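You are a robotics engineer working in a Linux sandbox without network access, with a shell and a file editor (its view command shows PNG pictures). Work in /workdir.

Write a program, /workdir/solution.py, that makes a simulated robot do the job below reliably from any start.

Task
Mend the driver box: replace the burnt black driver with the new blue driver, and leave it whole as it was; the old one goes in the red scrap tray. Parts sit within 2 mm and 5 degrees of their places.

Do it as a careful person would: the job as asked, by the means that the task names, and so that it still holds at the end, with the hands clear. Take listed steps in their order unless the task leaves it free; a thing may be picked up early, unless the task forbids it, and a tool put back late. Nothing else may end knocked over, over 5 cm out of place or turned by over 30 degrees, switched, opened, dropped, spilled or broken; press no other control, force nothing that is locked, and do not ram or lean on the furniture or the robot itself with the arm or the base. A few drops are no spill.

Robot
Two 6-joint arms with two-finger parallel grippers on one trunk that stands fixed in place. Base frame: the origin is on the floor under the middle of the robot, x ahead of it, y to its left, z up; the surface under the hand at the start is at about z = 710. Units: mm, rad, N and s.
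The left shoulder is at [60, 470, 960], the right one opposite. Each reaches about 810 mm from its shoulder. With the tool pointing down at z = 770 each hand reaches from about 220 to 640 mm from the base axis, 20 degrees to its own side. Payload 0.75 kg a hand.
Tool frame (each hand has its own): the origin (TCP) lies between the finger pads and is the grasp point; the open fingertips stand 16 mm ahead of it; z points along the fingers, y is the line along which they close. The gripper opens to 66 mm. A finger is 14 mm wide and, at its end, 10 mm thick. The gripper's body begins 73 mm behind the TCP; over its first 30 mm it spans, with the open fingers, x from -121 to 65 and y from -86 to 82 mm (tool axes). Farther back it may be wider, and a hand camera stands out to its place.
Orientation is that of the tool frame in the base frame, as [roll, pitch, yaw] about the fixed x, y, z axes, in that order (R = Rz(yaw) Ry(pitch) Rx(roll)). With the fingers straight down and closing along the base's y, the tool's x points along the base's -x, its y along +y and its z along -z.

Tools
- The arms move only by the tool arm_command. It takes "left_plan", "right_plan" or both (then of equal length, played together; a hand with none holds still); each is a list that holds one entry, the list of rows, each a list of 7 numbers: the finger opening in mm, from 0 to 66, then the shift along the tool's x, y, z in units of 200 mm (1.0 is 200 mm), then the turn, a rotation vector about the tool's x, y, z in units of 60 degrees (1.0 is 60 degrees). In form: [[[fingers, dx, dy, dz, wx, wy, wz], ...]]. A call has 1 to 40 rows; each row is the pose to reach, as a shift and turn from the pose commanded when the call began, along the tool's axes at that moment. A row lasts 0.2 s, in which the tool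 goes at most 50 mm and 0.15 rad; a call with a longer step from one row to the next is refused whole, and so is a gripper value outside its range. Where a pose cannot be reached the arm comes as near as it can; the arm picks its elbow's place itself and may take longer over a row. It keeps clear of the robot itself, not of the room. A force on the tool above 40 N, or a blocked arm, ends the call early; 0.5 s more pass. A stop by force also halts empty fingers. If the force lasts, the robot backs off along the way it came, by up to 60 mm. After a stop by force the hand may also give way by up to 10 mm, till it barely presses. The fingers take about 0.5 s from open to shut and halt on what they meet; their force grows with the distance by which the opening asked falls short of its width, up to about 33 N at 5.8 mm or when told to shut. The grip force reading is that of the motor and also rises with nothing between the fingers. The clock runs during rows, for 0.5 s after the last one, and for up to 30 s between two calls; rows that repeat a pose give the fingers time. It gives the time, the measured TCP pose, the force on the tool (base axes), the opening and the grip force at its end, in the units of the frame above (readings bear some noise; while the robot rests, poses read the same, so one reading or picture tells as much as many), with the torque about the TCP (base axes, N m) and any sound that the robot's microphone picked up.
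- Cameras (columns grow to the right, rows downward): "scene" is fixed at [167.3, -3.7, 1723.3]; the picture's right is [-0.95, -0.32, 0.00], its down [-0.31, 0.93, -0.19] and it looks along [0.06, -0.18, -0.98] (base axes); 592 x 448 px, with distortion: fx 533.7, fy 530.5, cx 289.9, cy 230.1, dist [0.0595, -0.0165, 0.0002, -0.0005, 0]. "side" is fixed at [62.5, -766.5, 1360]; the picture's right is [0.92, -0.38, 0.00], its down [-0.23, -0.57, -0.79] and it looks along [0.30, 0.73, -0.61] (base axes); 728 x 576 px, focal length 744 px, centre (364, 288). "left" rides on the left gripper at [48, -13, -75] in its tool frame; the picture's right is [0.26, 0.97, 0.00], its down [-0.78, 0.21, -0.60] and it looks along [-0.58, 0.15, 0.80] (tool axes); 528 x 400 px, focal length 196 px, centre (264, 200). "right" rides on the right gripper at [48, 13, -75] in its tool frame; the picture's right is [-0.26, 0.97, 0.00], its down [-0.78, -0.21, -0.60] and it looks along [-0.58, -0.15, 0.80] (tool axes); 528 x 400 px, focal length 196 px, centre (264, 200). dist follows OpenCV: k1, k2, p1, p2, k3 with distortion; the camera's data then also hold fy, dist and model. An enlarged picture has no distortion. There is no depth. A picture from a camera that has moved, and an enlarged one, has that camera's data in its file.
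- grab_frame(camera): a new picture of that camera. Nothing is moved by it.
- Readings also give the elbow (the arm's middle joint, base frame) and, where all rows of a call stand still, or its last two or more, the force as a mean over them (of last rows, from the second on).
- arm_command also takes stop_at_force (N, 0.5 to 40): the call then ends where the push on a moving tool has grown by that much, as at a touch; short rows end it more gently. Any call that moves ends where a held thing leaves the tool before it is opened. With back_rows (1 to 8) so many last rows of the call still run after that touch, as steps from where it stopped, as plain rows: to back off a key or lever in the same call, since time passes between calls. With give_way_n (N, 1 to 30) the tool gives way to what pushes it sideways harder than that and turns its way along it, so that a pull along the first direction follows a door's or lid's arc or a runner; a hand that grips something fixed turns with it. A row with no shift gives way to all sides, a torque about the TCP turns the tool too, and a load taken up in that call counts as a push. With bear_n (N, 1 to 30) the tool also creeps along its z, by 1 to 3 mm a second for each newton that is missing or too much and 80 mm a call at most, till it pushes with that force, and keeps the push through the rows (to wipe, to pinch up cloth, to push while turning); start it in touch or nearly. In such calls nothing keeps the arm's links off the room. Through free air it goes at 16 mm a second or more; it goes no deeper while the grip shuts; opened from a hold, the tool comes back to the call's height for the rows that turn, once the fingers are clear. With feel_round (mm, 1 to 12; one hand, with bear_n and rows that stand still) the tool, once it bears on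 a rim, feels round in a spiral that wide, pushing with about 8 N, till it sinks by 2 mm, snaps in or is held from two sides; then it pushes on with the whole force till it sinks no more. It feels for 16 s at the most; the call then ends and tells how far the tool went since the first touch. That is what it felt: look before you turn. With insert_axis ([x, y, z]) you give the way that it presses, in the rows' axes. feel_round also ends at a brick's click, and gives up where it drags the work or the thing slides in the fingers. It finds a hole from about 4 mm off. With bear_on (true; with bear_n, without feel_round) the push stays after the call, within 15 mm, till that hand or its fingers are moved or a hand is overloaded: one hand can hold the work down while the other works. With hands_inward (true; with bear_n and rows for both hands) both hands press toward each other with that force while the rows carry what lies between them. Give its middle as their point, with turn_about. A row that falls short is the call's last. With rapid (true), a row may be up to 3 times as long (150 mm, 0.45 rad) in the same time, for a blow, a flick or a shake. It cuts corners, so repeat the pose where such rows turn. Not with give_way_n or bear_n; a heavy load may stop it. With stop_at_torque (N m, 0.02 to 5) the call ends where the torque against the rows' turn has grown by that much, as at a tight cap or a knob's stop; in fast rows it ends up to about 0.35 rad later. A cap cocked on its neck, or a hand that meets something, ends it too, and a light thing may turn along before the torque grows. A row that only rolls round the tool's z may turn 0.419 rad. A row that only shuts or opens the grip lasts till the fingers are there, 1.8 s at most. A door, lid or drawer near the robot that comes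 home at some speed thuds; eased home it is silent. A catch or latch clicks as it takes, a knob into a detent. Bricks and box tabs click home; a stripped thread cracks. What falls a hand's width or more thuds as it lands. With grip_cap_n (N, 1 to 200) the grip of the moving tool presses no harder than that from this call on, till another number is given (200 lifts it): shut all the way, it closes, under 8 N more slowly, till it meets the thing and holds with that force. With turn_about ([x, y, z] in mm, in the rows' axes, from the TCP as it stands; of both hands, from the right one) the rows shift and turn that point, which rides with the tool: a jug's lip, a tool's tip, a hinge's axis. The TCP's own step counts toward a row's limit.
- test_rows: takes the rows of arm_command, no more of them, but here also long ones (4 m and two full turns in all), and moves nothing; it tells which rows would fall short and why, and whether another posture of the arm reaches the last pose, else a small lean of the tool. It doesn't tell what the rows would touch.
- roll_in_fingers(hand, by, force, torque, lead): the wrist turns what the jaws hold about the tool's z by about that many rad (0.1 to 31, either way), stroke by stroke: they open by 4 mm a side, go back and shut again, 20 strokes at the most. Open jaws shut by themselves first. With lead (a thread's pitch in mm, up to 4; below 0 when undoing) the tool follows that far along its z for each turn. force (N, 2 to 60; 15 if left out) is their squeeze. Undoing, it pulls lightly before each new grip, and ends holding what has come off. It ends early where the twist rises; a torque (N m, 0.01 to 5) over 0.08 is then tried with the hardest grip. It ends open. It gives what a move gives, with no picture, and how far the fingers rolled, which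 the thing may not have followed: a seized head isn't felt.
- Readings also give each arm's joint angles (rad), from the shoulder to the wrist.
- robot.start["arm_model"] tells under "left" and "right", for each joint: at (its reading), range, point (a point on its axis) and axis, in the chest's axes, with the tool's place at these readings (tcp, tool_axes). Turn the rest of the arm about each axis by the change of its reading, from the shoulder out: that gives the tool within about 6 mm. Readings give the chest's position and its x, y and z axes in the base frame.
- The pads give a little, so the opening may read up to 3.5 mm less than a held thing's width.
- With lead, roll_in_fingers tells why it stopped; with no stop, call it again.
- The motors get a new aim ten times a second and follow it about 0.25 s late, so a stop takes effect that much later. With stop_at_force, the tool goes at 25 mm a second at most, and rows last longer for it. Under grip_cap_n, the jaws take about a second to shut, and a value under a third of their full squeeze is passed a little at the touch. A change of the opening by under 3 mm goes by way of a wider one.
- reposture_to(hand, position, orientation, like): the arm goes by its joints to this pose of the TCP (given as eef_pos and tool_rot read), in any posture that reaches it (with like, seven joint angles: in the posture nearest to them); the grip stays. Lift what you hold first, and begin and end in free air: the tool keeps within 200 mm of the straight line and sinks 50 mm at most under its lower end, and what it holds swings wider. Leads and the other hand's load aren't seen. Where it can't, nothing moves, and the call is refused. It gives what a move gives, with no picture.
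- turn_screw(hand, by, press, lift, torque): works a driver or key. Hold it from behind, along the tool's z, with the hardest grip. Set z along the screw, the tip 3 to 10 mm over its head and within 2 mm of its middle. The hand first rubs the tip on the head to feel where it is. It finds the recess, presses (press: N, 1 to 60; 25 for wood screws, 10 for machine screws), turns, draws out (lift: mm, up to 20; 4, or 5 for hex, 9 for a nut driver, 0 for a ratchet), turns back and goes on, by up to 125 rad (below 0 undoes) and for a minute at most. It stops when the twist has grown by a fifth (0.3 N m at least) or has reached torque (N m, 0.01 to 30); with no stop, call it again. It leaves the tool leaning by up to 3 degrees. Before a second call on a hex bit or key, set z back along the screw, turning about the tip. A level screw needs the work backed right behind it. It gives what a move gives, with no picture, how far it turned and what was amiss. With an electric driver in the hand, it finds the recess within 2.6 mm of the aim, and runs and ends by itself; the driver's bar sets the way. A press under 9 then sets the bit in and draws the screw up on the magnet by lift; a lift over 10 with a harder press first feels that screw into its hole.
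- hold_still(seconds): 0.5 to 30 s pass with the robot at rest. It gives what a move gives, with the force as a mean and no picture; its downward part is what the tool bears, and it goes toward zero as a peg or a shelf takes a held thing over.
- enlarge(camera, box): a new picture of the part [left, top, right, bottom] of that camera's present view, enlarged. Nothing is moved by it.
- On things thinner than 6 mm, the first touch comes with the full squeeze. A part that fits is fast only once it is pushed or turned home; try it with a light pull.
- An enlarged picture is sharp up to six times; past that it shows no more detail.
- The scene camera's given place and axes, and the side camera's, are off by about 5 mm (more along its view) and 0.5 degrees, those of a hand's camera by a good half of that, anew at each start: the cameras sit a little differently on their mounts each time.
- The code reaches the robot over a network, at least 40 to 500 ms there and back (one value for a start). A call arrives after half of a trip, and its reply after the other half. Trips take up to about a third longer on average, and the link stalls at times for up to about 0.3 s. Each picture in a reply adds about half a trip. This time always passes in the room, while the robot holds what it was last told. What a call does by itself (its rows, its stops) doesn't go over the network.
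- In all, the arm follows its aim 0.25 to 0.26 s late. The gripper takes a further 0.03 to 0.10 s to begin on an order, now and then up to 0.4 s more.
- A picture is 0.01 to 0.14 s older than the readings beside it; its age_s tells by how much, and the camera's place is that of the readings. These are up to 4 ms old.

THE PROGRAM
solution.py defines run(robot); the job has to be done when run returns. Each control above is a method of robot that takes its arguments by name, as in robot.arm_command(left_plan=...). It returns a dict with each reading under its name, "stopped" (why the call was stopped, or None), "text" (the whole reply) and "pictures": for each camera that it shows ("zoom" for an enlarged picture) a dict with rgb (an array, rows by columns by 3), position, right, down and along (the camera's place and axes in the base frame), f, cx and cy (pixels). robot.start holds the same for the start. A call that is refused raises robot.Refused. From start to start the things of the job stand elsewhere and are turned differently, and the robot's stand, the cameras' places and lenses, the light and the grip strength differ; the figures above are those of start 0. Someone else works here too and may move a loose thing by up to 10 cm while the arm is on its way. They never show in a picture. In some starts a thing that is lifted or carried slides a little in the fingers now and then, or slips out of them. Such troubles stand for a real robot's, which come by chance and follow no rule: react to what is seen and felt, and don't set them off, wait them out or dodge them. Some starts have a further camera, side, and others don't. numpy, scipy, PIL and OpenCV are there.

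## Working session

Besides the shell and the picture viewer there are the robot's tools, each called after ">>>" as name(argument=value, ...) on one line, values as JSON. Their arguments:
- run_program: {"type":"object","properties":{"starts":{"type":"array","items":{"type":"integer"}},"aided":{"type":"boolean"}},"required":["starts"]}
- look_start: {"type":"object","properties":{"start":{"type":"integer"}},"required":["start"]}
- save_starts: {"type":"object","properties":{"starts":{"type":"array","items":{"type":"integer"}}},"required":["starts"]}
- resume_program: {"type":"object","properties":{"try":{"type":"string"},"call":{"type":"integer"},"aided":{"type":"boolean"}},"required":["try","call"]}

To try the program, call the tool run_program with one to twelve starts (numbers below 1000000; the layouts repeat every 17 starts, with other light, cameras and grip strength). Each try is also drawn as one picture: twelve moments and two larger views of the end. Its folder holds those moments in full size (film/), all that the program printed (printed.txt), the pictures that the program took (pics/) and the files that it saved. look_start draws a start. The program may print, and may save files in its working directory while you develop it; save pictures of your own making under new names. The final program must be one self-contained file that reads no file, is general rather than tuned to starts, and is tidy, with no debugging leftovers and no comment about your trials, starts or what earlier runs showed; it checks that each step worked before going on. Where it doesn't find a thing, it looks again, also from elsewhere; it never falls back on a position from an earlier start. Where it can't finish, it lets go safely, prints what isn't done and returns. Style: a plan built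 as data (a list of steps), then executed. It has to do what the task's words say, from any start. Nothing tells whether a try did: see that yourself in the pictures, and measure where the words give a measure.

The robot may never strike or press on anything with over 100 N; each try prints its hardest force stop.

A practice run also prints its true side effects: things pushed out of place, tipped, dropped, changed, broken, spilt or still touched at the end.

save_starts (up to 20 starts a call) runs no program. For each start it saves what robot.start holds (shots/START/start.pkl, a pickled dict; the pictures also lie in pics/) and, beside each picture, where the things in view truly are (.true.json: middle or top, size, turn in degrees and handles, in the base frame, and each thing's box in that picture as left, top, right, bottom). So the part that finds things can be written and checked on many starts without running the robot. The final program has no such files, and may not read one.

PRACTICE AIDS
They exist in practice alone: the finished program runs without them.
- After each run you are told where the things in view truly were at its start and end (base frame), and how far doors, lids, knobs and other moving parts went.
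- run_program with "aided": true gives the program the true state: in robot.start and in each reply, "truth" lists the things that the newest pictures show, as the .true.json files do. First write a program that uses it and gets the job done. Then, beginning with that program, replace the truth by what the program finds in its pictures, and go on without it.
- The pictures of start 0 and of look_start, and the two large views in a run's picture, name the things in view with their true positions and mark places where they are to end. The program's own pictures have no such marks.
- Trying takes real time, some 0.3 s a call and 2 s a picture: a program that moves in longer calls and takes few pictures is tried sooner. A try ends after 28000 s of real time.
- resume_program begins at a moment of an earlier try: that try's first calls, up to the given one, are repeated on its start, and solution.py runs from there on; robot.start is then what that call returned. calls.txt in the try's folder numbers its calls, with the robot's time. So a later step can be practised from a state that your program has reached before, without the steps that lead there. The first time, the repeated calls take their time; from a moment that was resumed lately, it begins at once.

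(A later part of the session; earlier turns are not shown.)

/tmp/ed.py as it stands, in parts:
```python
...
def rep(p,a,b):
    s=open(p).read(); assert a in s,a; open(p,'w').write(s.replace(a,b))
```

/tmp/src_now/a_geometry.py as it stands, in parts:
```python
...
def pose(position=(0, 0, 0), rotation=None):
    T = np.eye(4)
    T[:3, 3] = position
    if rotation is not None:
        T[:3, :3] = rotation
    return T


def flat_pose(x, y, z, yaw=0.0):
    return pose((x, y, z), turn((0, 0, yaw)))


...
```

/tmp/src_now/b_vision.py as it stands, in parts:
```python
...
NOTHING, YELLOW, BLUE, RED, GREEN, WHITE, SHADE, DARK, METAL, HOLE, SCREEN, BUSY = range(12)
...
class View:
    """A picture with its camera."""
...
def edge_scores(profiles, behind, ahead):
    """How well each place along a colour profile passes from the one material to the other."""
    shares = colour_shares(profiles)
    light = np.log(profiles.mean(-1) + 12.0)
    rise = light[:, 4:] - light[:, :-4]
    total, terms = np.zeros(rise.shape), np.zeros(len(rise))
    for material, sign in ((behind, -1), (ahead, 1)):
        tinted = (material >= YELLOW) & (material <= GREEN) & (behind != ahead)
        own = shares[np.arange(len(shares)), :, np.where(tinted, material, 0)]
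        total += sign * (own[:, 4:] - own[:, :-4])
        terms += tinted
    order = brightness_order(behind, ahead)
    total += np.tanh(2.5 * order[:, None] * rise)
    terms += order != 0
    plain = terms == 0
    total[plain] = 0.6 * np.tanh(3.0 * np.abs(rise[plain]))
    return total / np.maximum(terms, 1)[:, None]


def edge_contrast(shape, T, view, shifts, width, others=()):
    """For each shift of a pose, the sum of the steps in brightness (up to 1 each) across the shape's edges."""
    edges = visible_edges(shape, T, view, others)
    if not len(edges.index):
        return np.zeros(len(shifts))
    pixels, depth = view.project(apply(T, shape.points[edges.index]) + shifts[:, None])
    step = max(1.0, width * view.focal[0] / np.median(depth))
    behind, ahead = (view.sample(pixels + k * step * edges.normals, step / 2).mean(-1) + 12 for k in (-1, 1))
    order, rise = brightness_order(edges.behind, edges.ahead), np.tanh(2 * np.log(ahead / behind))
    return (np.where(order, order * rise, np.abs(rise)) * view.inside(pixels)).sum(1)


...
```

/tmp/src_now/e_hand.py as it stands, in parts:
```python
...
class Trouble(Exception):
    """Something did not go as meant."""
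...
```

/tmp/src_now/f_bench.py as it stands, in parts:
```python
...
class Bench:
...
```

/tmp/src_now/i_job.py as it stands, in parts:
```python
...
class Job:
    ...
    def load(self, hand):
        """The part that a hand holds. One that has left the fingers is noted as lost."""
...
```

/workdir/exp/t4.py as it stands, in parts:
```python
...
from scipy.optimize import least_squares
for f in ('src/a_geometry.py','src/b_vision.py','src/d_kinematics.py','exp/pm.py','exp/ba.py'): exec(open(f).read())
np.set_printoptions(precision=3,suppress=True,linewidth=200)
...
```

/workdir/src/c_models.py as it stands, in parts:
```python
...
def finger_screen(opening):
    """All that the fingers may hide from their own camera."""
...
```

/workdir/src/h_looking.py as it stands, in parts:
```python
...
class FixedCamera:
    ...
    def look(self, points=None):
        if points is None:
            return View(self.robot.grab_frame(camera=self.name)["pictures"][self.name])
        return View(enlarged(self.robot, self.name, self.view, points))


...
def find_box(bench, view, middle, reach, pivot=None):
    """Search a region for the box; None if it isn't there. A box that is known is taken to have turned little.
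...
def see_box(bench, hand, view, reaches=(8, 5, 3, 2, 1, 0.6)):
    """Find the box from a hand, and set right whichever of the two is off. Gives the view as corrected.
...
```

```bash
cd /workdir && cat src/i_job.py; cat exp/spy.py exp/rp.py brief.sh show.sh exp/ed.py
```

```text
# ---------------------------------------------------------------- handling


def moved(A, B):
    twist = twist_between(A, B)
    return length(twist[:3]) > 12 or length(twist[3:]) > 0.15


class Job:
    def __init__(self, robot):
        self.hands = [Hand(robot, side) for side in ("left", "right")]
        self.cameras = [FixedCamera(robot, name) for name in ("scene", "side") if name in robot.start["pictures"]]
        self.bench = Bench()

    # ------------------------------------------------------------ going about

    def load(self, hand):
        """The part that a hand holds. One that has left the fingers is noted as lost."""
        for part in self.bench.parts:
            if part.hand is hand:
                if hand.width > part.grasp.width - 5:
                    return part
                part.last_pose, part.hand = hand.pose @ part.hold, None
                raise Trouble(f"the {part.name} slipped out of the fingers")

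    def go(self, hand, goal, opening=None):
        hand.move(*plan_way(self.bench, hand, goal, self.load(hand), opening), opening=opening)
        self.load(hand)

    def park(self, hand):
        side = 1 if hand.side == "left" else -1
        place = pose((300, 340 * side, 1020), pointing_down(-side * np.radians(50), np.radians(25)))
        if length((hand.pose - place)[:3, 3]) > 45:
            self.go(hand, place)

    def travel(self, hand, goal, opening=None):
        """Take a hand to a pose, with the other one out of the way."""
        self.park(self.hands[hand is self.hands[0]])
        self.go(hand, goal, opening)

    def look_from_above(self, point, distance, facing=None):
        free = [hand for hand in self.hands if not self.load(hand)]
        hand, lookout = plan_lookout(self.bench, free, point, distance, facing)
        self.travel(hand, lookout, OPEN)
        return hand

    # ------------------------------------------------------------ looking

    def survey(self):
        """Find the box, sight each free hand on it, and find the trays, the leaflet and the bare table."""
        bench = self.bench
        for hand in self.hands:
            self.park(hand)
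        for camera in self.cameras + self.hands:
            views = [camera.look()]
            fit = find_box(bench, views[0], *WHOLE_BENCH)
            if fit is not None:
                break
        else:
            raise Trouble("the box is nowhere to be seen")
        bench.box = on_level(fit.pose, BOARD_Z)
        bench.table = bare_table(bench, views[0])
        for hand in self.hands:
            if not self.load(hand):
                self.travel(hand, plan_lookout(bench, [hand], bench.box[:3, 3], 280, 0.0)[1], OPEN)
                if len(hand.finger_views) < 3:
                    hand.find_fingers()
                views.append(see_box(bench, hand, hand.look()))
        bench.scrap_tray = bench.spares_tray = bench.leaflet = None
        bench.scrap_tray = find_flat(bench, SCRAP_PATTERN, views, *WHOLE_BENCH)
        bench.spares_tray = find_flat(bench, SPARES_PATTERN, views, *WHOLE_BENCH)
        bench.leaflet = find_flat(bench, LEAFLET_PATTERN, views, *WHOLE_BENCH, np.radians(range(-45, 46, 3)))

    def search(self, part):
        """Find a part whose place isn't known: with the fixed cameras, then with the hands from place to place."""
        bench = self.bench
        if part.last_pose is None:
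            part.last_pose = bench.box
        for hand in self.hands:
            self.park(hand)
        if any(find_loose(bench, part, camera, 450) for camera in self.cameras):
            return
        for x, y, facing in ((0, 0, None), (60, 0, np.pi / 2), (60, 0, -np.pi / 2), (0, 180, None), (0, -180, None)):
            point = np.array([*(part.last_pose[:2, 3] + (x, y)), TABLE_Z])
            if find_loose(bench, part, self.look_from_above(point, 260, facing), 450):
                return
        raise Trouble(f"the {part.name} is nowhere to be seen")

    def observe(self, hand, part):
        """Renew a part's pose from a hand that is near it."""
        if part.plugged:
            see_box(self.bench, hand, hand.look())
        elif not find_loose(self.bench, part, hand, 140):
            part.pose = None
            raise Trouble(f"the {part.name} is not where it was")

    def offset(self, part):
        """Measure how far a held part is from its home, along and about the box's axes."""
        bench, hand = self.bench, part.hand
        self.load(hand)
        if part is bench.hood:
            view = hand.look()
        else:
            nearby = apply(bench.box @ part.home, list(product((-25, 45), (-45, 45), (0, 20))))
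            view = hand.look(np.vstack([nearby, apply(bench.pose_of(part), part.shape.corners)]))
        see_hold(bench, part, view)
        see_box(bench, hand, view, (5, 3, 2, 1, 0.6))
        return twist_between(part.home, inverse(bench.box) @ bench.pose_of(part))

    # ------------------------------------------------------------ taking and leaving

    def reach_for(self, part, hand, grasp):
        """Bring the open fingers round a part. Tells whether it lay where it was thought to."""
        expected = self.bench.pose_of(part)
        top = apply(expected, part.shape.corners)[:, 2].max()
        for distance in max(60.0, top + 40 - (expected @ grasp.pose)[2, 3]), 24.0:
            goal = backed(self.bench.pose_of(part) @ grasp.pose, distance)
            if distance > 24:
                self.travel(hand, goal, grasp.opening)
            else:
                hand.move(goal, pace=12)
            self.observe(hand, part)
            if moved(expected, self.bench.pose_of(part)):
                return False
        hand.descend(self.bench.pose_of(part) @ grasp.pose)
        return True

    def take(self, part, hand, grasp):
        hand.grip(SHUT)
        if not -4 < hand.width - grasp.width < 2:
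            width = hand.width
            self.withdraw(hand, grasp.opening)
            raise Trouble(f"the fingers shut to {width:.0f} mm, which is not on the {part.name}")
        resting_at = self.bench.pose_of(part)
        part.hand, part.grasp, part.hold, part.plugged, part.pose = hand, grasp, inverse(grasp.pose), False, None
        if over(CLOSED_BOX, self.bench.box, resting_at[:3, 3]):
            self.unplug(part)
        hand.move(raised(resting_at @ grasp.pose, 40), pace=10, touching=True)
        self.load(hand)

    def unplug(self, part):
        """Pull harder bit by bit, so that the hand doesn't fly up when the part lets go."""
        hand, gripped = part.hand, part.hand.pose
        for pull in 4, 7, 10, 13, 17, 22:
            hand.push(gripped, pull)
            self.load(hand)
            if "pop" in hand.heard or hand.pose[2, 3] > gripped[2, 3] + 6:
                return
        part.hand, part.plugged = None, True
        self.withdraw(hand, part.grasp.opening)
        raise Trouble(f"the {part.name} does not come off")

    def withdraw(self, hand, opening):
        hand.grip(opening)
        hand.move(raised(hand.pose, 45), pace=10, touching=True)

    def let_go(self, part):
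        hand = part.hand
        part.pose = part.last_pose = self.bench.pose_of(part)
        part.hand = None
        self.withdraw(hand, part.grasp.opening)

    def set_down(self, part, place):
        """Lower a held part till the surface bears it, and let go."""
        hand = part.hand
        goal = place @ inverse(part.hold)
        hand.move(raised(goal, 12), pace=10)
        for depth in (4, 9, 14, 19):
            hand.move(raised(goal, -depth), pace=4, touching=True)
            self.load(hand)
            if hand.pose[2, 3] > goal[2, 3] - depth + 2.5:
                break
        self.let_go(part)

    def plug_in(self, part):
        """Lower a held part onto its home till it touches squarely, then push till it clicks."""
        bench, hand = self.bench, part.hand

        def over_home(x, y, z):
            return bench.box @ pose((x, y, z)) @ part.home @ inverse(part.hold)

        lead = np.zeros(2)
        for failures in range(8):
            hand.move(over_home(*lead, part.touch + 9), pace=8)
            if not failures:
                self.offset(part)
            hand.move(over_home(*lead, part.touch - 2), pace=4, touching=True)
            heard = hand.heard
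            miss = self.offset(part)
            if np.all(np.abs(miss[[0, 1, 3, 4, 5]]) < part.leeway):
                for push in 8, 13, 19:
                    hand.push(over_home(*miss[:2], 0), -push)
                    heard += hand.heard
                    if "snap" in heard:
                        break
                hand.ease()
                if "snap" in heard + hand.heard and self.offset(part)[2] < 1.5:
                    return self.let_go(part)
            lead -= 0.7 * np.clip(miss[:2], -3, 3)
        raise Trouble(f"the {part.name} does not go in")

    def check_seated(self, part, hand):
        bench = self.bench
        view = see_box(bench, hand, hand.look())
        fitting = fit_slotted if part is bench.hood else fit_shape
        fit = fitting(part.shape, bench.box @ part.home, [view], (3, 2, 1, 0.6), [2] * 3 + [0.04] * 3, bench.bodies(part))
        off = twist_between(bench.box @ part.home, fit.pose)
        if fit.share < 0.55 or length(off[:3]) > 2 or length(off[3:]) > np.radians(5):
            raise Trouble(f"the {part.name} does not sit in its place")
        part.plugged = True

    def pick_up(self, part, hand, grasp):
        try:
            if self.reach_for(part, hand, grasp):
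                self.take(part, hand, grasp)
        except Trouble:
            part.distrust(grasp)
            raise
        self.check_hold(part)

    def check_hold(self, part):
        """The burnt driver is as dark as the fingers, and need not land precisely."""
        if part.hand and part is not self.bench.burnt:
            see_hold(self.bench, part, part.hand.look(apply(self.bench.pose_of(part), part.shape.corners * 1.5)))

    def bring(self, part, goals, arrived, plug=False, before_leaving=None):
        """Carry a part to one of the places that goals() gives with their costs, changing the grip if need be,
        till arrived() says that it is there."""
        bench = self.bench
        for _ in range(16):
            if bench.pose_of(part) is None:
                self.search(part)
            if not part.hand and arrived():
                return
            hand, grasp, place, final = plan_carry(bench, self.hands, part, *goals(), plug)
            if not part.hand:
                self.pick_up(part, hand, grasp)
                continue
            self.travel(hand, raised(place @ inverse(part.hold), part.hover))
            if final and plug:
                self.offset(part)
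                if not moved(place, bench.box @ part.home):
                    self.plug_in(part)
                    self.check_seated(part, hand)
            elif not final or not before_leaving or before_leaving(hand):
                self.check_hold(part)
                self.set_down(part, place)
                self.observe(hand, part)
        raise Trouble(f"the {part.name} does not get to its place")

    def plug(self, part):
        self.bring(part, lambda: ([self.bench.box @ part.home], 0.0), lambda: part.plugged, plug=True)

    # ------------------------------------------------------------ the steps

    def look_round(self):
        for hand in self.hands:
            if not hand.finger_views:
                hand.find_fingers()
                self.park(hand)
                hand.find_fingers()
        self.survey()
        self.search(self.bench.spare)

    def take_hood_off(self):
        bench, hood = self.bench, self.bench.hood

        def goals():
            places = free_places(bench, hood, hood.stops[:1], 60)
            if not places:
                raise Trouble("the table has no room for the hood")
            xy = np.array(places)[:, :2, 3]
            to_spare, to_box = (np.linalg.norm(xy - T[:2, 3], axis=1) for T in (bench.spare.last_pose, bench.box))
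            return places, np.maximum(0, 190 - to_spare) / 40 + to_box / 300 + np.maximum(0, 170 - abs(xy[:, 1])) / 100

        def stands_aside():
            T = bench.pose_of(hood)
            return T[2, 2] > 0.98 and room_left([T], part_points(hood, room=6.0), bench.solids(hood)[1:])[0] >= 0

        self.bring(hood, goals, stands_aside)

    def find_burnt_driver(self):
        see_slots(self.bench, self.look_from_above(self.bench.box[:3, 3], 200, yaw_of(self.bench.box)))

    def scrap_burnt_driver(self):
        bench, burnt = self.bench, self.bench.burnt

        def tray():
            if bench.scrap_tray is None:
                raise Trouble("the scrap tray is nowhere to be seen")
            return bench.scrap_tray

        def goals():
            spots = list(product(((0, 0), (-12, 0), (12, 0), (0, -15), (0, 15)), range(0, 360, 30), burnt.stops))
            return ([tray() @ flat_pose(*xy, TRAY_FLOOR, np.radians(yaw)) @ rest for xy, yaw, rest in spots],
                    [length(xy) / 20 + 2 * (1 - rest[2, 2]) for xy, _, rest in spots])

        def lies_in_tray():
            middle = apply(inverse(tray()) @ bench.pose_of(burnt), BURNT_DRIVER.middle)
            return bool(np.all(middle < (42, 47, 30)) and np.all(middle[:2] > (-42, -47)))

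        def tray_is_below(hand):
            expected, bench.scrap_tray = tray(), None
            bench.scrap_tray = find_flat(bench, SCRAP_PATTERN, [hand.look()], expected[:2, 3], (140, 140))
            return length((tray() - expected)[:3, 3]) < 12

        self.bring(burnt, goals, lies_in_tray, before_leaving=tray_is_below)

    def fit_new_driver(self):
        self.plug(self.bench.spare)

    def put_hood_back(self):
        self.plug(self.bench.hood)

    def clear_hands(self):
        for hand in self.hands:
            self.park(hand)

    # ------------------------------------------------------------ when something has gone wrong

    def free_hands(self):
        """Note what the hands have lost, and lift them away from the things."""
        for hand in self.hands:
            attempt(self.load, hand)
            if hand.pose[2, 3] < BOARD_Z + 70:
                opening = hand.opening if self.load(hand) else min(OPEN, max(hand.opening, hand.width + 8))
                hand.grip(opening)
                hand.move(raised(hand.pose, 35), pace=10, touching=True)

    def find_lost_parts(self):
        for part in self.bench.parts:
            if part.last_pose is not None and self.bench.pose_of(part) is None:
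                self.search(part)

    def recover(self):
        for remedy in self.free_hands, self.find_lost_parts, self.survey:
            attempt(remedy)

    def lay_down(self, part):
        place = plan_carry(self.bench, self.hands, part, free_places(self.bench, part, part.rests, 24)).place
        self.travel(part.hand, raised(place @ inverse(part.hold), part.hover))
        self.set_down(part, place)

    def give_up(self):
        attempt(self.free_hands)
        for part in self.bench.parts:
            for _ in range(2):
                if part.hand:
                    attempt(self.lay_down, part)
        attempt(self.clear_hands)


def attempt(action, *arguments):
    """Do something, and tell whether it worked."""
    try:
        action(*arguments)
    except Trouble as trouble:
        print(f"trouble: {trouble}")
        return False
    return True


PLAN = [("find the box, the trays and the new driver", Job.look_round),
        ("take the hood off and set it down", Job.take_hood_off),
        ("find the burnt driver", Job.find_burnt_driver),
        ("put the burnt driver in the scrap tray", Job.scrap_burnt_driver),
        ("plug the new driver in", Job.fit_new_driver),
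        ("put the hood back", Job.put_hood_back),
        ("move the hands clear", Job.clear_hands)]
ATTEMPTS = 7


def run(robot):
    job = Job(robot)
    for number, (words, step) in enumerate(PLAN):
        for failures in range(ATTEMPTS):
            if failures:
                job.recover()
            if attempt(step, job):
                print(f"done: {words}")
                break
        else:
            job.give_up()
            print("not done: " + "; ".join(words for words, _ in PLAN[number:]))
            return


# ---- dev instrumentation
import pickle,time
np.set_printoptions(precision=2,suppress=True,linewidth=200)
LOG=[]; HOOK={}
class Spy:
    def __init__(s,r): s.r=r; s.start=r.start; s.Refused=r.Refused; s.n=0; s.t=0; s.inject=None; s.fake=False; s.truth=r.start.get('truth'); LOG.append(('start',None,dict(r.start)))
    def __getattr__(s,k):
        f=getattr(s.r,k)
        def g(**kw):
            s.n+=1
            if k=='arm_command' and s.inject is not None:
                rows=list(kw.values())[0][0]; i=int(s.inject*(len(rows)-4)); print('   INJECT at row',i,'of',len(rows)); s.inject=None
                for r in rows[i:i+3]: r[0]=66.0
                rows[i+3:]=[[0.0]+rows[i+2][1:]]*3; s.fake=True
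            try: o=f(**kw)
            except s.Refused as e: LOG.append((k,kw,str(e))); raise
            if s.fake: o=dict(o,stopped='lost it (injected)'); s.fake=False
            LOG.append((k,kw,dict(o))); s.t=o.get('time_s',s.t)
            if 'truth' in o: s.truth=o['truth']
            h=[l for l in o['text'].splitlines() if l.startswith('heard')]
            if h or o['stopped']: print('   [%d] %s %s'%(s.n,h,o['stopped']))
            return o
        return g
def tw(t): return '[%.1f %.1f %.1f | %.1f %.1f %.1f]'%(*t[:3],*np.degrees(t[3:]))
def ps(T): return 'None' if T is None else '(%.0f %.0f %.0f y%.0f t%.0f)'%(*T[:3,3],np.degrees(yaw_of(T)),np.degrees(np.arccos(np.clip(T[2,2],-1,1))))
def instrument(robot):
    G=globals()
    def say(*a): print('  %3d %5.1f'%(robot.n,robot.t),*a)
    def wrap(name,after,owner=None):
        f=getattr(owner,name) if owner else G[name]
        def g(*a,**k):
            o=f(*a,**k); after(o,*a,**k)
            if name in HOOK: HOOK[name](robot.n,o,*a,**k)
            return o
        setattr(owner,name,g) if owner else G.__setitem__(name,g)
    def tr(n): return [(t['centre'],t['yaw']+90,t['tilt']) for t in (robot.truth or []) if t['name']==n and 'centre' in t and not(n=='blue driver' and t['centre'][2]>760 and t['centre'][2]<770)]
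    wrap('fit_box',lambda o,b,v,T,*a,**k: say('box fit %.2f %d'%(o.share,o.count),tw(twist_between(T,o.pose))))
    wrap('fit_shape',lambda o,sh,T,v,r,*a,**k: r==(1.5,1,.6,.6) and say('finger fit %.2f %d'%(o.share,o.count)))
    wrap('push',lambda o,h,G,f: say('push',f,'miss',tw(twist_between(G,h.pose)),'w %.1f Fz %.1f'%(h.width,h.upthrust)),Hand)
    wrap('fit_slotted',lambda o,sh,T,v,r,l,*a,**k: sh is HOOD and l[3]<.1 and say('hood fit %.2f %d'%(o.share,o.count),tw(twist_between(T,o.pose))))
    wrap('find_pattern',lambda o,w,*a,**k: say('pattern',[n for n in G if G[n] is w][0],[('%.2f'%s,ps(T)) for s,T in o]))
    wrap('rate_fits',lambda o,*a,**k: say('driver fits',['%.2f+%.2f n%d %s'%(q-f.share,f.share,f.count,ps(f.pose)) for q,f in o]))
    wrap('find_loose',lambda o,b,p,c,r: say('loose',p.name,getattr(c,'side',None) or c.name,o,ps(p.pose),tr({'h':'white slotted hood','b':'burnt black driver','n':'blue driver'}[p.name[0]])))
    wrap('see_hold',lambda o,b,p,v: say('hold',tw(twist_between(np.eye(4),p.grasp.pose@p.hold))))
    wrap('plan_carry',lambda c,b,h,p,*a: say('carry',p.name,c.hand.side,'grasp',ps(c.grasp.pose),'firm',c.grasp.firm,'to',ps(c.place),c.final))
    wrap('offset',lambda o,j,p: say('offset',tw(o)),Job)
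    wrap('find_fingers',lambda o,h: say('fingers',h.side,h.fingers[:3,3]),Hand)
    wrap('correct',lambda o,h,c: say('bias',h.side,tw(h.bias)),Hand)
    wrap('move',lambda o,h,*P,**k: say('move',h.side[0],len(P),ps(P[-1]),'miss',tw(twist_between(P[-1],h.pose)),'w %.1f Fz %.1f'%(h.width,h.upthrust)),Hand)
    wrap('see_slots',lambda o,b,h: say('slots',b.slots))
    wrap('bare_table',lambda o,b,v: say('table spots',len(o)))
    wrap('hood_at',lambda o,b,v,T: say('hood_at',ps(T),['%.2f n%d %s'%(f.share,f.count,ps(f.pose)) for f in o]))
    rng=np.random.default_rng(int(abs(sum(robot.start['left_eef_pos']))*1000)); count={}; go=Job.go
    def go2(j,hand,goal,opening=None):
        p=j.load(hand)
        if p and p.name in INJECT and not HOOK.get('replay'):
            key=(p.name,STEP[0]); count[key]=count.get(key,0)+1
            if count[key]==1: robot.inject=rng.uniform(*INJECT[p.name])
        return go(j,hand,goal,opening)
    Job.go=go2
    def mark(f,w):
        def g(j): STEP[0]=w; return f(j)
        return g
    PLAN[:]=[(w,mark(f,w)) for k,(w,f) in enumerate(PLAN) if k in STEPS]
STEP=[None]; INJECT={}; STEPS=range(7)
_run=run
def run(robot):
    robot=Spy(robot); instrument(robot); t0=time.time()
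    try: _run(robot)
    finally:
        print('calls',robot.n,'pics',sum(k in('enlarge','grab_frame') for k,_,_ in LOG),'robot time',robot.t,'real %.0f cpu %.0f'%(time.time()-t0,time.process_time()))
        if not HOOK.get('replay'): pickle.dump(LOG,open('log.pkl','wb'))
# replay: exec this, set HOOK[...] then replay('runs/x')
import glob,sys
for f in sorted(glob.glob('/workdir/src/[a-z]_*.py'))+['/workdir/exp/spy.py']: exec(open(f).read())
_s=open('/workdir/exp/pm.py').read(); exec(_s[_s.index('def draw'):])
class End(BaseException): pass
class Replay:
    class Refused(Exception): pass
    def __init__(s,d,stop): s.L=pickle.load(open(d+'/log.pkl','rb')); s.start=s.L[0][2]; s.i=0; s.stop=stop
    def __getattr__(s,k):
        def g(**kw):
            s.i+=1
            if s.i>=min(len(s.L),s.stop+1): raise End('end')
            n,a,o=s.L[s.i]
            if n!=k or a.get('camera')!=kw.get('camera') or set(a)!=set(kw): raise End('diverged at %d: %s vs %s'%(s.i,n,k))
            if isinstance(o,str): raise s.Refused(o)
            return o
        return g
def replay(d,stop=10**6):
    HOOK['replay']=True
    try: run(Replay(d,stop))
    except End as e: print(e)
#!/bin/bash
# brief.sh run [from to]: decisions and troubles only
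awk -v a=${2:-0} -v b=${3:-9999} '{n=$1+0; if($1 ~ /^[0-9]+$/) last=n; if(last>=a && last<=b) print}' runs/$1/printed.txt | grep "carry\|loose\|trouble\|done\|INJECT\|heard\|calls\|lost\|left the\|drag${4:+\|$4}" | sed 's/^ *//' | cut -c1-150
#!/bin/bash
# show.sh run from to [pattern to exclude]
awk -v a=$2 -v b=$3 '{n=$1+0; if($1 ~ /^[0-9]+$/) last=n; if(last>=a && last<=b) print}' runs/$1/printed.txt | grep -v "pattern \(SP\|SC\|LE\)\|bias\|${4:-zzzz}" | sed "s/', '[^]]*\]/..]/" | cut -c1-190
def sub(p,a,b,new):
    s=open(p).read(); i=s.index(a); j=s.index(b,i) if b else len(s); open(p,'w').write(s[:i]+new+s[j:])
def rep(p,a,b):
    s=open(p).read(); assert a in s,a; open(p,'w').write(s.replace(a,b))
```

```bash
cd /workdir && grep -n "trouble" runs/017_start5/printed.txt; grep -n -B14 -A3 "trouble: the box is not\|does not sit" runs/017_start5/printed.txt | cut -c1-170 | head -70
```

```text
61:trouble: the right arm lost it (injected)
62:trouble: the hood slipped out of the fingers
82:trouble: the box is not where it was
133:trouble: the right arm lost it (injected)
134:trouble: the hood slipped out of the fingers
216:trouble: the box is not where it was
229:trouble: the box is not where it was
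283:trouble: the hood does not sit in its place
296:trouble: the box is not where it was
68-   36  81.2 hood_at (456 -128 752 y1 t0) ['0.47 n186 (429 -73 762 y8 t56)', '0.15 n57 (434 -5 805 y-177 t178)', '0.48 n193 (429 -73 763 y8 t57)', '0.27 n115 (421 -49 7
69-   37  81.2 hood_at (407 -69 752 y1 t0) ['0.98 n708 (400 -71 755 y2 t11)', '0.98 n708 (401 -71 755 y2 t12)', '0.94 n708 (397 -71 755 y2 t6)', '0.98 n708 (401 -71 755 y
70-   37  81.2 loose hood scene True (400 -71 755 y2 t11) [([394.0, -62.0, 777.0], 2.0, 11)]
71-   38  81.2 pattern BOX_PATTERN [('0.45', '(406 -72 752 y1 t0)'), ('0.38', '(478 -66 752 y1 t0)'), ('0.32', '(736 -270 752 y7 t0)')]
72-   38  81.2 box fit 0.98 164 [0.4 3.2 2.6 | -0.1 -0.3 -0.0]
73-   38  81.2 box fit 0.20 28 [-3.4 -2.2 0.7 | -0.0 0.0 -0.0]
74-   38  81.2 box fit 0.00 0 [0.0 0.0 0.0 | 0.0 0.0 0.0]
75-   38  81.2 table spots 132
76-   39 148.3 move l 23 (302 -44 919 y165 t150) miss [-5.3 -1.0 -8.4 | 1.6 -0.9 -0.0] w 66.3 Fz 0.3
77-   40 148.3 box fit 0.87 13 [0.5 -0.3 0.7 | 0.0 -0.2 -0.3]
78-   41 148.3 pattern BOX_PATTERN [('0.39', '(406 -69 752 y0 t0)'), ('0.32', '(382 45 752 y18 t0)'), ('0.22', '(400 -141 752 y-6 t0)')]
79-   41 148.3 box fit 0.87 13 [1.1 -0.4 0.9 | 0.0 -0.4 -0.2]
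80-   41 148.3 box fit 0.08 13 [-19.7 -15.1 18.5 | 0.4 4.5 -2.6]
81-   41 148.3 box fit 0.11 7 [-1.8 -3.1 1.3 | -0.2 0.0 -0.7]
82:trouble: the box is not where it was
83-   41 148.3 carry hood right grasp (0 0 34 y-90 t180) firm True to (511 -209 710 y0 t0) True
84-   42 156.0 move l 23 (300 340 1020 y130 t155) miss [1.5 0.2 5.5 | -1.6 -1.4 0.5] w 66.3 Fz 2.3
85-   43 161.9 move r 23 (383 -72 847 y-87 t169) miss [-2.0 0.5 -10.1 | -0.6 0.5 0.1] w 66.0 Fz 0.6
--
202-  105 350.1 push -8 miss [-0.5 1.3 -0.5 | 0.2 -0.3 0.1] w 47.4 Fz 14.8
203-  106 351.2 move r 1 (406 -69 785 y-89 t180) miss [-0.1 0.1 0.1 | 0.0 0.0 0.0] w 47.4 Fz -1.6
204-  107 351.2 hood fit 0.94 454 [0.2 -0.2 0.2 | -0.4 -0.4 0.0]
205-  107 351.2 hold [0.7 0.6 0.5 | -0.3 -1.1 0.1]
206-  107 351.2 box fit 0.76 73 [-0.1 0.1 0.4 | -0.1 0.1 -0.0]
207-  107 351.2 bias right [0.3 -9.2 1.4 | -0.6 -1.6 4.6]
208-  107 351.2 offset [-0.6 0.0 -0.2 | 0.1 -0.8 0.1]
209-  108 353.5 move r 1 (405 -70 785 y-90 t179) miss [0.4 0.7 -0.5 | -0.0 -0.1 0.0] w 47.4 Fz 0.8
210-  110 357.1 move r 1 (404 -69 829 y-90 t179) miss [-1.8 -1.8 -6.6 | -0.6 0.6 0.3] w 66.1 Fz -3.3
211-  111 357.1 box fit 0.57 90 [0.7 -0.0 0.1 | 0.1 0.1 0.1]
212-  112 357.1 pattern BOX_PATTERN [('0.40', '(406 -75 752 y0 t0)'), ('0.37', '(400 15 752 y6 t0)'), ('0.26', '(400 -147 752 y-6 t0)')]
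213-  112 357.1 box fit 0.55 86 [0.6 5.9 0.0 | 0.0 -0.3 0.1]
214-  112 357.1 box fit 0.12 21 [-1.8 -13.6 3.7 | 0.2 -0.3 0.0]
215-  112 357.1 box fit 0.55 62 [7.3 1.9 0.1 | 0.0 0.2 6.0]
216:trouble: the box is not where it was
217-  113 365.1 move r 26 (300 -340 1020 y-130 t155) miss [0.5 -0.2 5.7 | 0.5 -1.0 -0.0] w 66.1 Fz 1.9
218-  114 365.1 pattern BOX_PATTERN [('0.65', '(406 -72 752 y0 t0)'), ('0.37', '(406 -6 752 y0 t0)'), ('0.35', '(406 60 752 y0 t0)')]
219-  114 365.1 box fit 0.98 183 [0.2 3.1 3.3 | -0.2 -0.3 0.0]
220-  114 365.1 box fit 0.49 90 [0.2 -14.2 1.0 | -0.0 -0.3 0.1]
221-  114 365.1 box fit 0.22 48 [-0.1 4.0 0.7 | -0.1 -0.2 -0.2]
222-  114 365.1 table spots 134
223-  115 371.8 move l 23 (302 -44 919 y165 t150) miss [-4.4 -0.6 -5.2 | 0.9 -1.0 -0.3] w 66.3 Fz -0.6
224-  116 371.8 box fit 0.94 15 [-0.5 -0.1 0.2 | 0.1 0.1 -0.3]
225-  117 371.8 pattern BOX_PATTERN [('0.45', '(406 -69 752 y0 t0)'), ('0.31', '(382 45 752 y18 t0)'), ('0.24', '(400 -141 752 y-6 t0)')]
226-  117 371.8 box fit 0.94 15 [-0.3 -0.0 0.2 | 0.1 0.0 -0.3]
227-  117 371.8 box fit 0.12 23 [-13.1 -13.4 9.3 | 0.5 9.0 -10.1]
228-  117 371.8 box fit 0.07 5 [3.7 8.0 -3.2 | 1.0 -0.1 1.0]
229:trouble: the box is not where it was
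230-  117 371.8 carry hood right grasp (0 0 34 y-90 t180) firm True to (406 -69 752 y0 t0) True
231-  118 379.2 move l 23 (300 340 1020 y130 t155) miss [1.1 -0.6 5.1 | -1.5 -0.9 0.3] w 66.3 Fz 1.2
232-  119 385.8 move r 26 (404 -69 846 y-89 t179) miss [-3.4 -2.9 -7.3 | -1.0 0.6 0.3] w 66.1 Fz -0.4
--
269-  137 411.7 hood fit 0.93 446 [-0.2 -0.2 0.2 | -0.4 0.2 -0.1]
270-  137 411.7 hold [0.0 -0.7 0.5 | -0.6 0.1 -0.1]
271-  137 411.7 box fit 0.76 71 [-0.5 0.2 -0.1 | 0.0 0.0 0.0]
272-  137 411.7 bias right [1.2 -9.4 1.8 | -0.6 -1.1 4.6]
273-  137 411.7 offset [-0.5 -0.1 -0.1 | -0.1 -0.4 0.1]
274-  138 413.9 move r 1 (405 -69 785 y-89 t179) miss [0.6 0.3 0.2 | 0.3 -0.2 0.1] w 47.3 Fz 3.1
275-  140 417.6 move r 1 (406 -69 830 y-89 t179) miss [-1.0 -1.4 -6.8 | -0.7 0.4 -0.1] w 66.0 Fz -1.8
276-  141 417.6 box fit 0.58 87 [0.6 -0.4 0.4 | 0.2 0.7 0.1]
277-  142 417.6 pattern BOX_PATTERN [('0.41', '(406 -75 752 y0 t0)'), ('0.37', '(400 15 752 y6 t0)'), ('0.27', '(400 -147 752 y-6 t0)')]
278-  142 417.6 box fit 0.57 86 [0.5 5.7 0.4 | 0.1 0.5 0.0]
279-  142 417.6 box fit 0.24 34 [5.6 -8.2 0.4 | -0.1 0.4 -5.8]
280-  142 417.6 box fit 0.62 67 [7.3 1.6 0.4 | 0.1 1.3 6.0]
281-  142 417.6 bias right [1.2 -9.4 1.2 | -0.8 -2.4 4.6]
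282-  142 417.6 hood fit 0.05 13 [-2.2 -0.4 0.0 | 0.2 -0.3 4.0]
283:trouble: the hood does not sit in its place
284-  143 426.3 move r 26 (300 -340 1020 y-130 t155) miss [-0.6 -0.6 4.2 | 0.4 -1.0 -0.1] w 66.0 Fz 2.8
285-  144 426.3 pattern BOX_PATTERN [('0.66', '(406 -72 752 y0 t0)'), ('0.37', '(406 -6 752 y0 t0)'), ('0.36', '(406 60 752 y0 t0)')]
286-  144 426.3 box fit 0.94 162 [0.3 3.1 2.5 | -0.1 -0.3 0.0]
287-  144 426.3 box fit 0.46 84 [0.2 -14.2 0.9 | 0.0 -0.3 0.2]
```

```bash
cd /workdir && ./brief.sh 017_start24 | head -50; cat exp/t21.py
```

```text
17  43.3 loose new driver scene True (486 -84 710 y-125 t0) [([491.0, -83.0, 722.0], 236.0, 0)]
done: find the box, the trays and the new driver
17  43.3 carry hood right grasp (0 -1 34 y90 t175) firm True to (470 -341 710 y0 t0) True
[29] ['heard: pop'] None
31  68.4 carry hood right grasp (0 -2 33 y90 t175) firm True to (470 -341 710 y0 t0) True
INJECT at row 9 of 18
[32] [] lost it (injected)
trouble: the right arm lost it (injected)
trouble: the hood slipped out of the fingers
41  84.0 loose hood scene True (494 -241 738 y169 t128) [([509.0, -241.0, 740.0], -12.0, 128)]
47 160.4 carry hood right grasp (-27 -66 18 y120 t90) firm False to (381 -375 795 y-90 t90) False
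49 172.3 loose hood right False (494 -241 738 y169 t128) [([509.0, -241.0, 740.0], -12.0, 128)]
trouble: the hood is not where it was
59 205.2 loose hood scene True (494 -241 738 y169 t128) [([509.0, -241.0, 740.0], -12.0, 128)]
65 278.0 carry hood right grasp (-25 -68 18 y-45 t90) firm False to (381 -375 795 y-90 t90) False
67 290.0 loose hood right False (494 -241 738 y169 t128) [([509.0, -241.0, 740.0], -12.0, 128)]
trouble: the hood is not where it was
77 321.9 loose hood scene True (494 -241 738 y169 t128) [([509.0, -241.0, 740.0], -12.0, 128)]
83 391.7 carry hood right grasp (-27 -66 18 y120 t90) firm False to (381 -375 795 y-90 t90) False
85 403.1 loose hood right False (494 -241 738 y169 t128) [([509.0, -241.0, 740.0], -12.0, 128)]
trouble: the hood is not where it was
95 434.9 loose hood scene True (494 -241 738 y169 t128) [([509.0, -241.0, 740.0], -12.0, 128)]
101 503.9 carry hood right grasp (-25 -68 18 y-45 t90) firm False to (381 -375 795 y-90 t90) False
103 515.0 loose hood right False (494 -241 738 y169 t128) [([509.0, -241.0, 740.0], -12.0, 128)]
trouble: the hood is not where it was
113 540.9 loose hood scene True (494 -241 738 y169 t128) [([509.0, -241.0, 740.0], -12.0, 128)]
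119 613.4 carry hood right grasp (-27 -66 18 y120 t90) firm False to (381 -375 795 y-90 t90) False
121 624.9 loose hood right False (494 -241 738 y169 t128) [([509.0, -241.0, 740.0], -12.0, 128)]
trouble: the hood is not where it was
131 656.5 loose hood scene True (494 -241 738 y169 t128) [([509.0, -241.0, 740.0], -12.0, 128)]
137 726.9 carry hood right grasp (-25 -68 18 y-45 t90) firm False to (346 -375 795 y-90 t90) False
139 738.3 loose hood right False (494 -241 738 y169 t128) [([509.0, -241.0, 740.0], -12.0, 128)]
trouble: the hood is not where it was
not done: take the hood off and set it down; find the burnt driver; put the hood back
calls 143 pics 74 robot time 763.8 real 1176 cpu 485
exec(open('exp/rp.py').read())
L=pickle.load(open('runs/017_start24/log.pkl','rb'))
def last_read(i): return [o for k,a,o in L[:i] if k in('arm_command','reposture_to')][-1]
T0=pose((509,-241,740))@flat_pose(0,0,0,np.radians(-12))@pose(rotation=turn((0,np.radians(128),0)))@pose((0,0,-17.5))
cases=[]
for i in (49,67,85,103,121,139):
    o=L[i][2]; r=last_read(i); s='right'
    rd=pose(r[s+'_eef_pos'],Rotation.from_euler('xyz',r[s+'_tool_rot']).as_matrix())@pose((5.5,.6,-1.5))
    v=View(o['pictures'][s]); v.screens=[(finger_screen(r[s+'_grip_width']),rd)]
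    ch=shifted(pose(rd[:3,3],turn(np.radians((-1.7,.1,-.5))))@pose(-rd[:3,3]),(1,-5,-2.5)); cases.append(v.carried(ch))
def test():
    ims=[]
    for v in cases:
        f=fit_slotted(HOOD,T0,[v],(12,8,5,3,2,1),LOOSE); j=[fit_slotted(HOOD,shifted(T0,d),[v],(12,8,5,3,2,1),LOOSE) for d in((60,-70,0),(-70,-90,0))]
        print('%.2f %d'%(f.share,f.count),tw(twist_between(T0,f.pose,HOOD.middle)),'junk',['%.2f %d'%(g.share,g.count) for g in j]); ims.append(draw(v,[(HOOD,f.pose)]))
    save(ims[:2],2,w=800)
test()
for gain,chroma in((6,1),(8,2),(12,2)):
    def edge_scores(profiles, behind, ahead):
        shares = colour_shares(profiles)
        light = np.log(profiles + 12.0)
        change = light[:, 4:] - light[:, :-4]
        rise = change.mean(-1)
        total, terms = np.zeros(rise.shape), np.zeros(len(rise))
        for material, sign in ((behind, -1), (ahead, 1)):
            tinted = (material >= YELLOW) & (material <= GREEN) & (behind != ahead)
            own = shares[np.arange(len(shares)), :, np.where(tinted, material, 0)]
            total += sign * (own[:, 4:] - own[:, :-4])
            terms += tinted
        order = brightness_order(behind, ahead)
        total += np.tanh(2.5 * order[:, None] * rise)
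        terms += order != 0
        plain = terms == 0
        total[plain] = 0.6 * np.tanh(gain * np.hypot(rise,chroma*(change[...,0]-change[...,2]))[plain])
        return total / np.maximum(terms, 1)[:, None]
    print(gain,chroma); test()
```

```bash
cd /workdir && time python exp/t21.py
```

```text
0.32 31 [6.7 -4.0 -1.8 | -3.0 0.9 -3.2] junk ['0.04 1', '0.15 25']
0.62 60 [4.1 -18.3 2.5 | -3.8 0.2 -0.6] junk ['0.03 8', '0.34 38']
0.36 36 [6.0 -5.1 -1.3 | -3.9 1.2 -2.4] junk ['0.04 1', '0.21 34']
0.59 57 [4.4 -16.8 0.8 | -3.1 0.0 -0.8] junk ['0.14 32', '0.28 28']
0.51 30 [-4.1 -2.5 5.5 | 4.7 -1.2 3.4] junk ['0.04 1', '0.27 42']
0.60 58 [4.1 -17.5 1.6 | -3.6 0.1 -0.8] junk ['0.07 16', '0.28 33']
6 1
0.63 59 [10.5 -3.5 0.4 | -7.5 1.5 4.1] junk ['0.04 1', '0.27 42']
0.77 75 [4.2 -18.3 2.4 | -3.9 0.0 -0.6] junk ['0.21 38', '0.33 12']
0.73 73 [11.8 -6.4 2.8 | -9.0 1.3 5.2] junk ['0.07 2', '0.23 35']
0.68 66 [4.4 -16.9 0.8 | -3.2 -0.1 -0.8] junk ['0.05 16', '0.42 19']
0.52 30 [2.7 -5.0 -4.2 | -3.5 1.0 -2.6] junk ['0.04 1', '0.24 52']
0.74 72 [4.2 -17.5 1.6 | -3.7 -0.1 -0.7] junk ['0.05 12', '0.39 27']
8 2
0.67 63 [11.5 -3.2 1.3 | -9.3 1.5 5.5] junk ['0.04 1', '0.25 35']
0.79 77 [4.2 -18.3 2.4 | -3.9 -0.1 -0.6] junk ['0.21 30', '0.31 12']
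0.73 74 [11.9 -6.9 3.2 | -9.7 1.5 5.8] junk ['0.03 1', '0.31 52']
0.69 67 [4.4 -16.8 0.8 | -3.2 -0.1 -0.7] junk ['0.07 19', '0.40 18']
0.70 59 [8.6 -2.6 -1.8 | -5.5 1.5 2.9] junk ['0.07 2', '0.22 23']
0.79 77 [4.2 -17.4 1.5 | -3.7 -0.2 -0.7] junk ['0.13 24', '0.23 9']
12 2
0.66 63 [11.2 -4.4 1.5 | -9.3 1.7 5.4] junk ['0.20 5', '0.36 45']
0.81 79 [4.2 -18.3 2.4 | -3.9 -0.1 -0.6] junk ['0.18 36', '0.23 10']
0.72 66 [16.9 -5.9 10.6 | -4.6 1.6 2.1] junk ['0.26 8', '0.34 44']
0.72 70 [4.4 -16.8 0.8 | -3.3 -0.2 -0.7] junk ['0.21 36', '0.40 16']
0.49 28 [2.1 -5.0 -3.4 | -4.6 1.4 -2.9] junk ['0.17 5', '0.27 43']
0.79 77 [4.2 -17.4 1.5 | -3.7 -0.2 -0.7] junk ['0.18 33', '0.40 18']
real	0m26.006s
user	0m25.672s
sys	0m0.508s
```

```bash
cd /workdir && cp -r src /tmp/src_017 && python - <<'E'
exec(open('exp/ed.py').read())
rep('src/b_vision.py','''    light = np.log(profiles.mean(-1) + 12.0)
    rise = light[:, 4:] - light[:, :-4]
''','''    light = np.log(np.dstack([profiles.mean(-1), profiles[..., ::2]]) + 12.0)
    rise, red_rise, blue_rise = np.moveaxis(light[:, 4:] - light[:, :-4], -1, 0)
''')
rep('src/b_vision.py','''    total[plain] = 0.6 * np.tanh(3.0 * np.abs(rise[plain]))
''','''    change = np.where(behind[:, None] == BLUE, 3 * np.abs(rise), 8 * np.hypot(rise, 2 * (red_rise - blue_rise)))
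    total[plain] = 0.6 * np.tanh(change[plain])
''')
rep('src/i_job.py','''        bench = self.bench
        view = see_box(bench, hand, hand.look())
        fitting =''','''        bench, part.plugged = self.bench, True
        view = see_box(bench, hand, hand.look())
        fitting =''')
rep('src/i_job.py','''            raise Trouble(f"the {part.name} does not sit in its place")
        part.plugged = True
''','''            part.plugged = False
            raise Trouble(f"the {part.name} does not sit in its place")
''')
E
cat exp/t20.py; time python exp/t20.py 2>&1 | tail -30
```

```text
exec(open('exp/rp.py').read())
ims=[]
for d in sorted(glob.glob('runs/01[2356]_*'))+sorted(glob.glob('runs/011_*'))[::2]:
    L=pickle.load(open(d+'/log.pkl','rb')); box=None
    for i,(k,a,o) in enumerate(L[:34]):
        if isinstance(o,str): continue
        for t in o.get('truth') or []:
            if t['name']=='stepper driver box' and box is None: box=flat_pose(*t['centre'][:2],752)
    if box is None: continue
    B=Bench.__new__(Bench); B.__dict__.update(B0.__dict__ if 'B0' in globals() else (B0:=Bench()).__dict__); B.box=box; last=L[0][2]; n=0
    for i,(k,a,o) in enumerate(L):
        if k=='arm_command' and not isinstance(o,str):
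            last=o
            if 'pop' in o['text']: break
        if k=='grab_frame' and a['camera'] in('left','right') and L[i-1][0]!='grab_frame':
            s=a['camera']; rd=pose(last[s+'_eef_pos'],Rotation.from_euler('xyz',last[s+'_tool_rot']).as_matrix())@pose((3.7,0,-1.5))
            v=View(o['pictures'][s]); v.screens=[(finger_screen(last[s+'_grip_width']),rd)]
            t=time.time(); f=find_box(B,v,box[:2,3],(140,140),rd[:3,3]); 
            print(d[5:],i,s[0],'z%.0f'%rd[2,3],f and '%.2f %d '%(f.share,f.count)+tw(twist_between(f.pose,box,apply(inverse(f.pose),rd[:3,3]))),'%.1fs'%(time.time()-t),flush=True)
            if f and f.share<.8 and len(ims)<12: ims.append(draw(v,[(CLOSED_BOX,f.pose)]))
save(ims,3,w=600)
016_start24 21 r z812 0.98 647 [0.7 -4.6 -2.6 | -1.5 0.4 -0.2] 2.5s
016_start5 10 l z912 0.98 312 [-4.2 -0.2 -2.3 | -1.2 1.4 -0.1] 2.0s
016_start5 15 r z940 0.92 528 [0.1 -0.4 1.0 | -0.4 0.2 3.8] 2.3s
016_start5 20 r z834 0.79 443 [1.1 -0.7 2.1 | -0.5 -0.1 4.0] 1.8s
016_start5 23 r z845 0.74 402 [1.4 -0.9 1.6 | -0.2 -0.1 4.0] 1.8s
016_start5 25 r z810 0.88 496 [0.7 -0.2 2.0 | -0.6 -0.3 4.0] 1.9s
011_start0 3 l z1043 None 1.3s
011_start0 7 r z1038 0.84 408 [3.2 -2.1 0.5 | -0.5 -0.4 -2.8] 1.5s
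011_start0 13 l z1022 None 1.2s
011_start0 15 r z1026 0.81 154 [2.6 1.4 -3.6 | 0.2 1.0 -2.5] 1.2s
011_start10 3 l z1038 0.97 260 [1.2 5.7 -2.6 | -0.2 1.2 -0.3] 1.8s
011_start10 7 r z1043 None 1.3s
011_start10 13 l z1023 0.93 69 [9.1 -6.3 -5.6 | -0.3 1.7 -0.4] 1.1s
011_start10 15 r z1019 0.74 34 [12.0 72.2 3.3 | 0.1 0.8 -5.4] 1.0s
011_start13 3 l z1043 0.97 39 [17.2 -14.4 -6.4 | -1.1 1.6 -2.3] 1.1s
011_start13 7 r z1033 0.96 202 [4.6 -1.5 -0.8 | 0.0 1.3 0.1] 1.7s
011_start13 13 l z1019 None 1.0s
011_start13 15 r z1030 0.87 47 [12.1 -4.3 -6.4 | 1.6 1.4 1.4] 1.0s
011_start16 3 l z1041 None 1.3s
011_start16 7 r z1040 0.90 457 [-2.7 -6.7 3.2 | 0.4 2.9 -1.4] 1.5s
011_start16 13 l z1023 None 1.1s
011_start16 15 r z1025 0.68 105 [-7.1 17.9 5.9 | -0.8 0.5 -1.5] 1.1s
011_start4 3 l z1040 0.95 360 [-1.3 -2.6 2.8 | -4.3 0.7 4.8] 1.6s
011_start4 7 r z1040 0.94 404 [-6.1 10.2 8.3 | 3.2 0.1 -2.9] 2.1s
011_start4 13 l z1023 None 1.0s
011_start4 15 r z1023 0.71 110 [-2.4 32.4 18.4 | -0.7 -0.3 -4.1] 1.3s
011_start7 3 l z1041 0.98 182 [-2.9 -4.4 0.8 | -1.3 -0.3 0.3] 1.7s
011_start7 7 r z1040 0.92 231 [0.6 -4.2 -1.3 | -1.5 -0.3 -0.7] 1.2s
011_start7 13 l z1024 None 0.9s
011_start7 15 r z1028 0.88 45 [-6.8 -9.9 -4.4 | 0.1 0.7 -0.6] 1.0s
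real	2m56.735s
user	2m53.517s
sys	0m3.134s
```

```bash
cd /workdir && cat > exp/t22.py <<'E'
import sys
exec(open('exp/rp.py').read())
if sys.argv[1]=='old':
    s=open('/tmp/src_017/b_vision.py').read(); exec(s[s.index('def edge_scores'):s.index('def edge_contrast')])
B0=Bench()
for d in sorted(glob.glob('runs/01[2356]_*')):
    L=pickle.load(open(d+'/log.pkl','rb')); box=None
    for i,(k,a,o) in enumerate(L[:34]):
        if isinstance(o,str): continue
        for t in o.get('truth') or []:
            if t['name']=='stepper driver box' and box is None: box=flat_pose(*t['centre'][:2],752)
    if box is None: continue
    B=copy(B0); B.box=box; last=L[0][2]; out=[]
    for i,(k,a,o) in enumerate(L):
        if k=='arm_command' and not isinstance(o,str):
            last=o
            if 'pop' in o['text']: break
        if k=='grab_frame' and a['camera'] in('left','right') and L[i-1][0]!='grab_frame':
            s=a['camera']; rd=pose(last[s+'_eef_pos'],Rotation.from_euler('xyz',last[s+'_tool_rot']).as_matrix())@pose((3.7,0,-1.5))
            v=View(o['pictures'][s]); v.screens=[(finger_screen(last[s+'_grip_width']),rd)]
            f=find_box(B,v,box[:2,3],(140,140),rd[:3,3]); 
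            out.append(f and '%.2f/%d'%(f.share,f.count))
    print(d[5:],out,flush=True)
E
python exp/t22.py old > /tmp/o.txt & python exp/t22.py new > /tmp/n.txt; wait; paste -d'\n' /tmp/o.txt /tmp/n.txt
```

```text
012_start14 ['0.99/371', '0.98/369', '0.98/517', '0.99/638']
012_start14 ['0.99/371', '0.98/369', '0.98/517', '0.99/639']
013_start0 ['0.97/336', '0.95/566', '0.94/499', '0.94/526']
013_start0 ['0.99/338', '0.96/565', '0.95/504', '0.95/532']
013_start13 ['0.96/333', '0.96/375', '0.97/557', '0.96/626']
013_start13 ['0.96/333', '0.96/375', '0.97/561', '0.96/627']
013_start7 ['0.98/370', '0.97/405', '0.97/563', '0.97/634']
013_start7 ['0.99/370', '0.97/405', '0.98/566', '0.98/640']
015_start17 ['0.98/356', '0.96/538', '0.97/528', '0.96/532']
015_start17 ['0.99/358', '0.96/538', '0.97/530', '0.97/539']
015_start19 ['0.96/385', '0.96/383', '0.97/501', '0.96/535']
015_start19 ['0.96/384', '0.96/380', '0.97/502', '0.97/536']
015_start23 ['0.97/347', '0.98/332', '0.93/533', '0.95/659']
015_start23 ['0.97/348', '0.99/338', '0.94/534', '0.96/662']
015_start24 ['0.94/349', '0.98/408', '0.98/565', '0.98/630']
015_start24 ['0.96/356', '0.98/408', '0.99/570', '0.98/632']
016_start19 ['0.96/369', '0.95/375', '0.97/506', '0.96/542']
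016_start19 ['0.96/367', '0.95/374', '0.97/506', '0.97/543']
016_start2 ['0.97/316', '0.98/382', '0.98/516', '0.95/509']
016_start2 ['0.97/321', '0.98/382', '0.98/517', '0.96/514']
016_start24 ['0.94/345', '0.98/407', '0.98/565', '0.98/647']
016_start24 ['0.96/352', '0.98/407', '0.99/569', '0.98/647']
016_start5 ['0.98/312', '0.92/526', '0.78/436', '0.74/401', '0.88/497']
016_start5 ['0.98/312', '0.92/528', '0.79/443', '0.74/402', '0.88/496']
```

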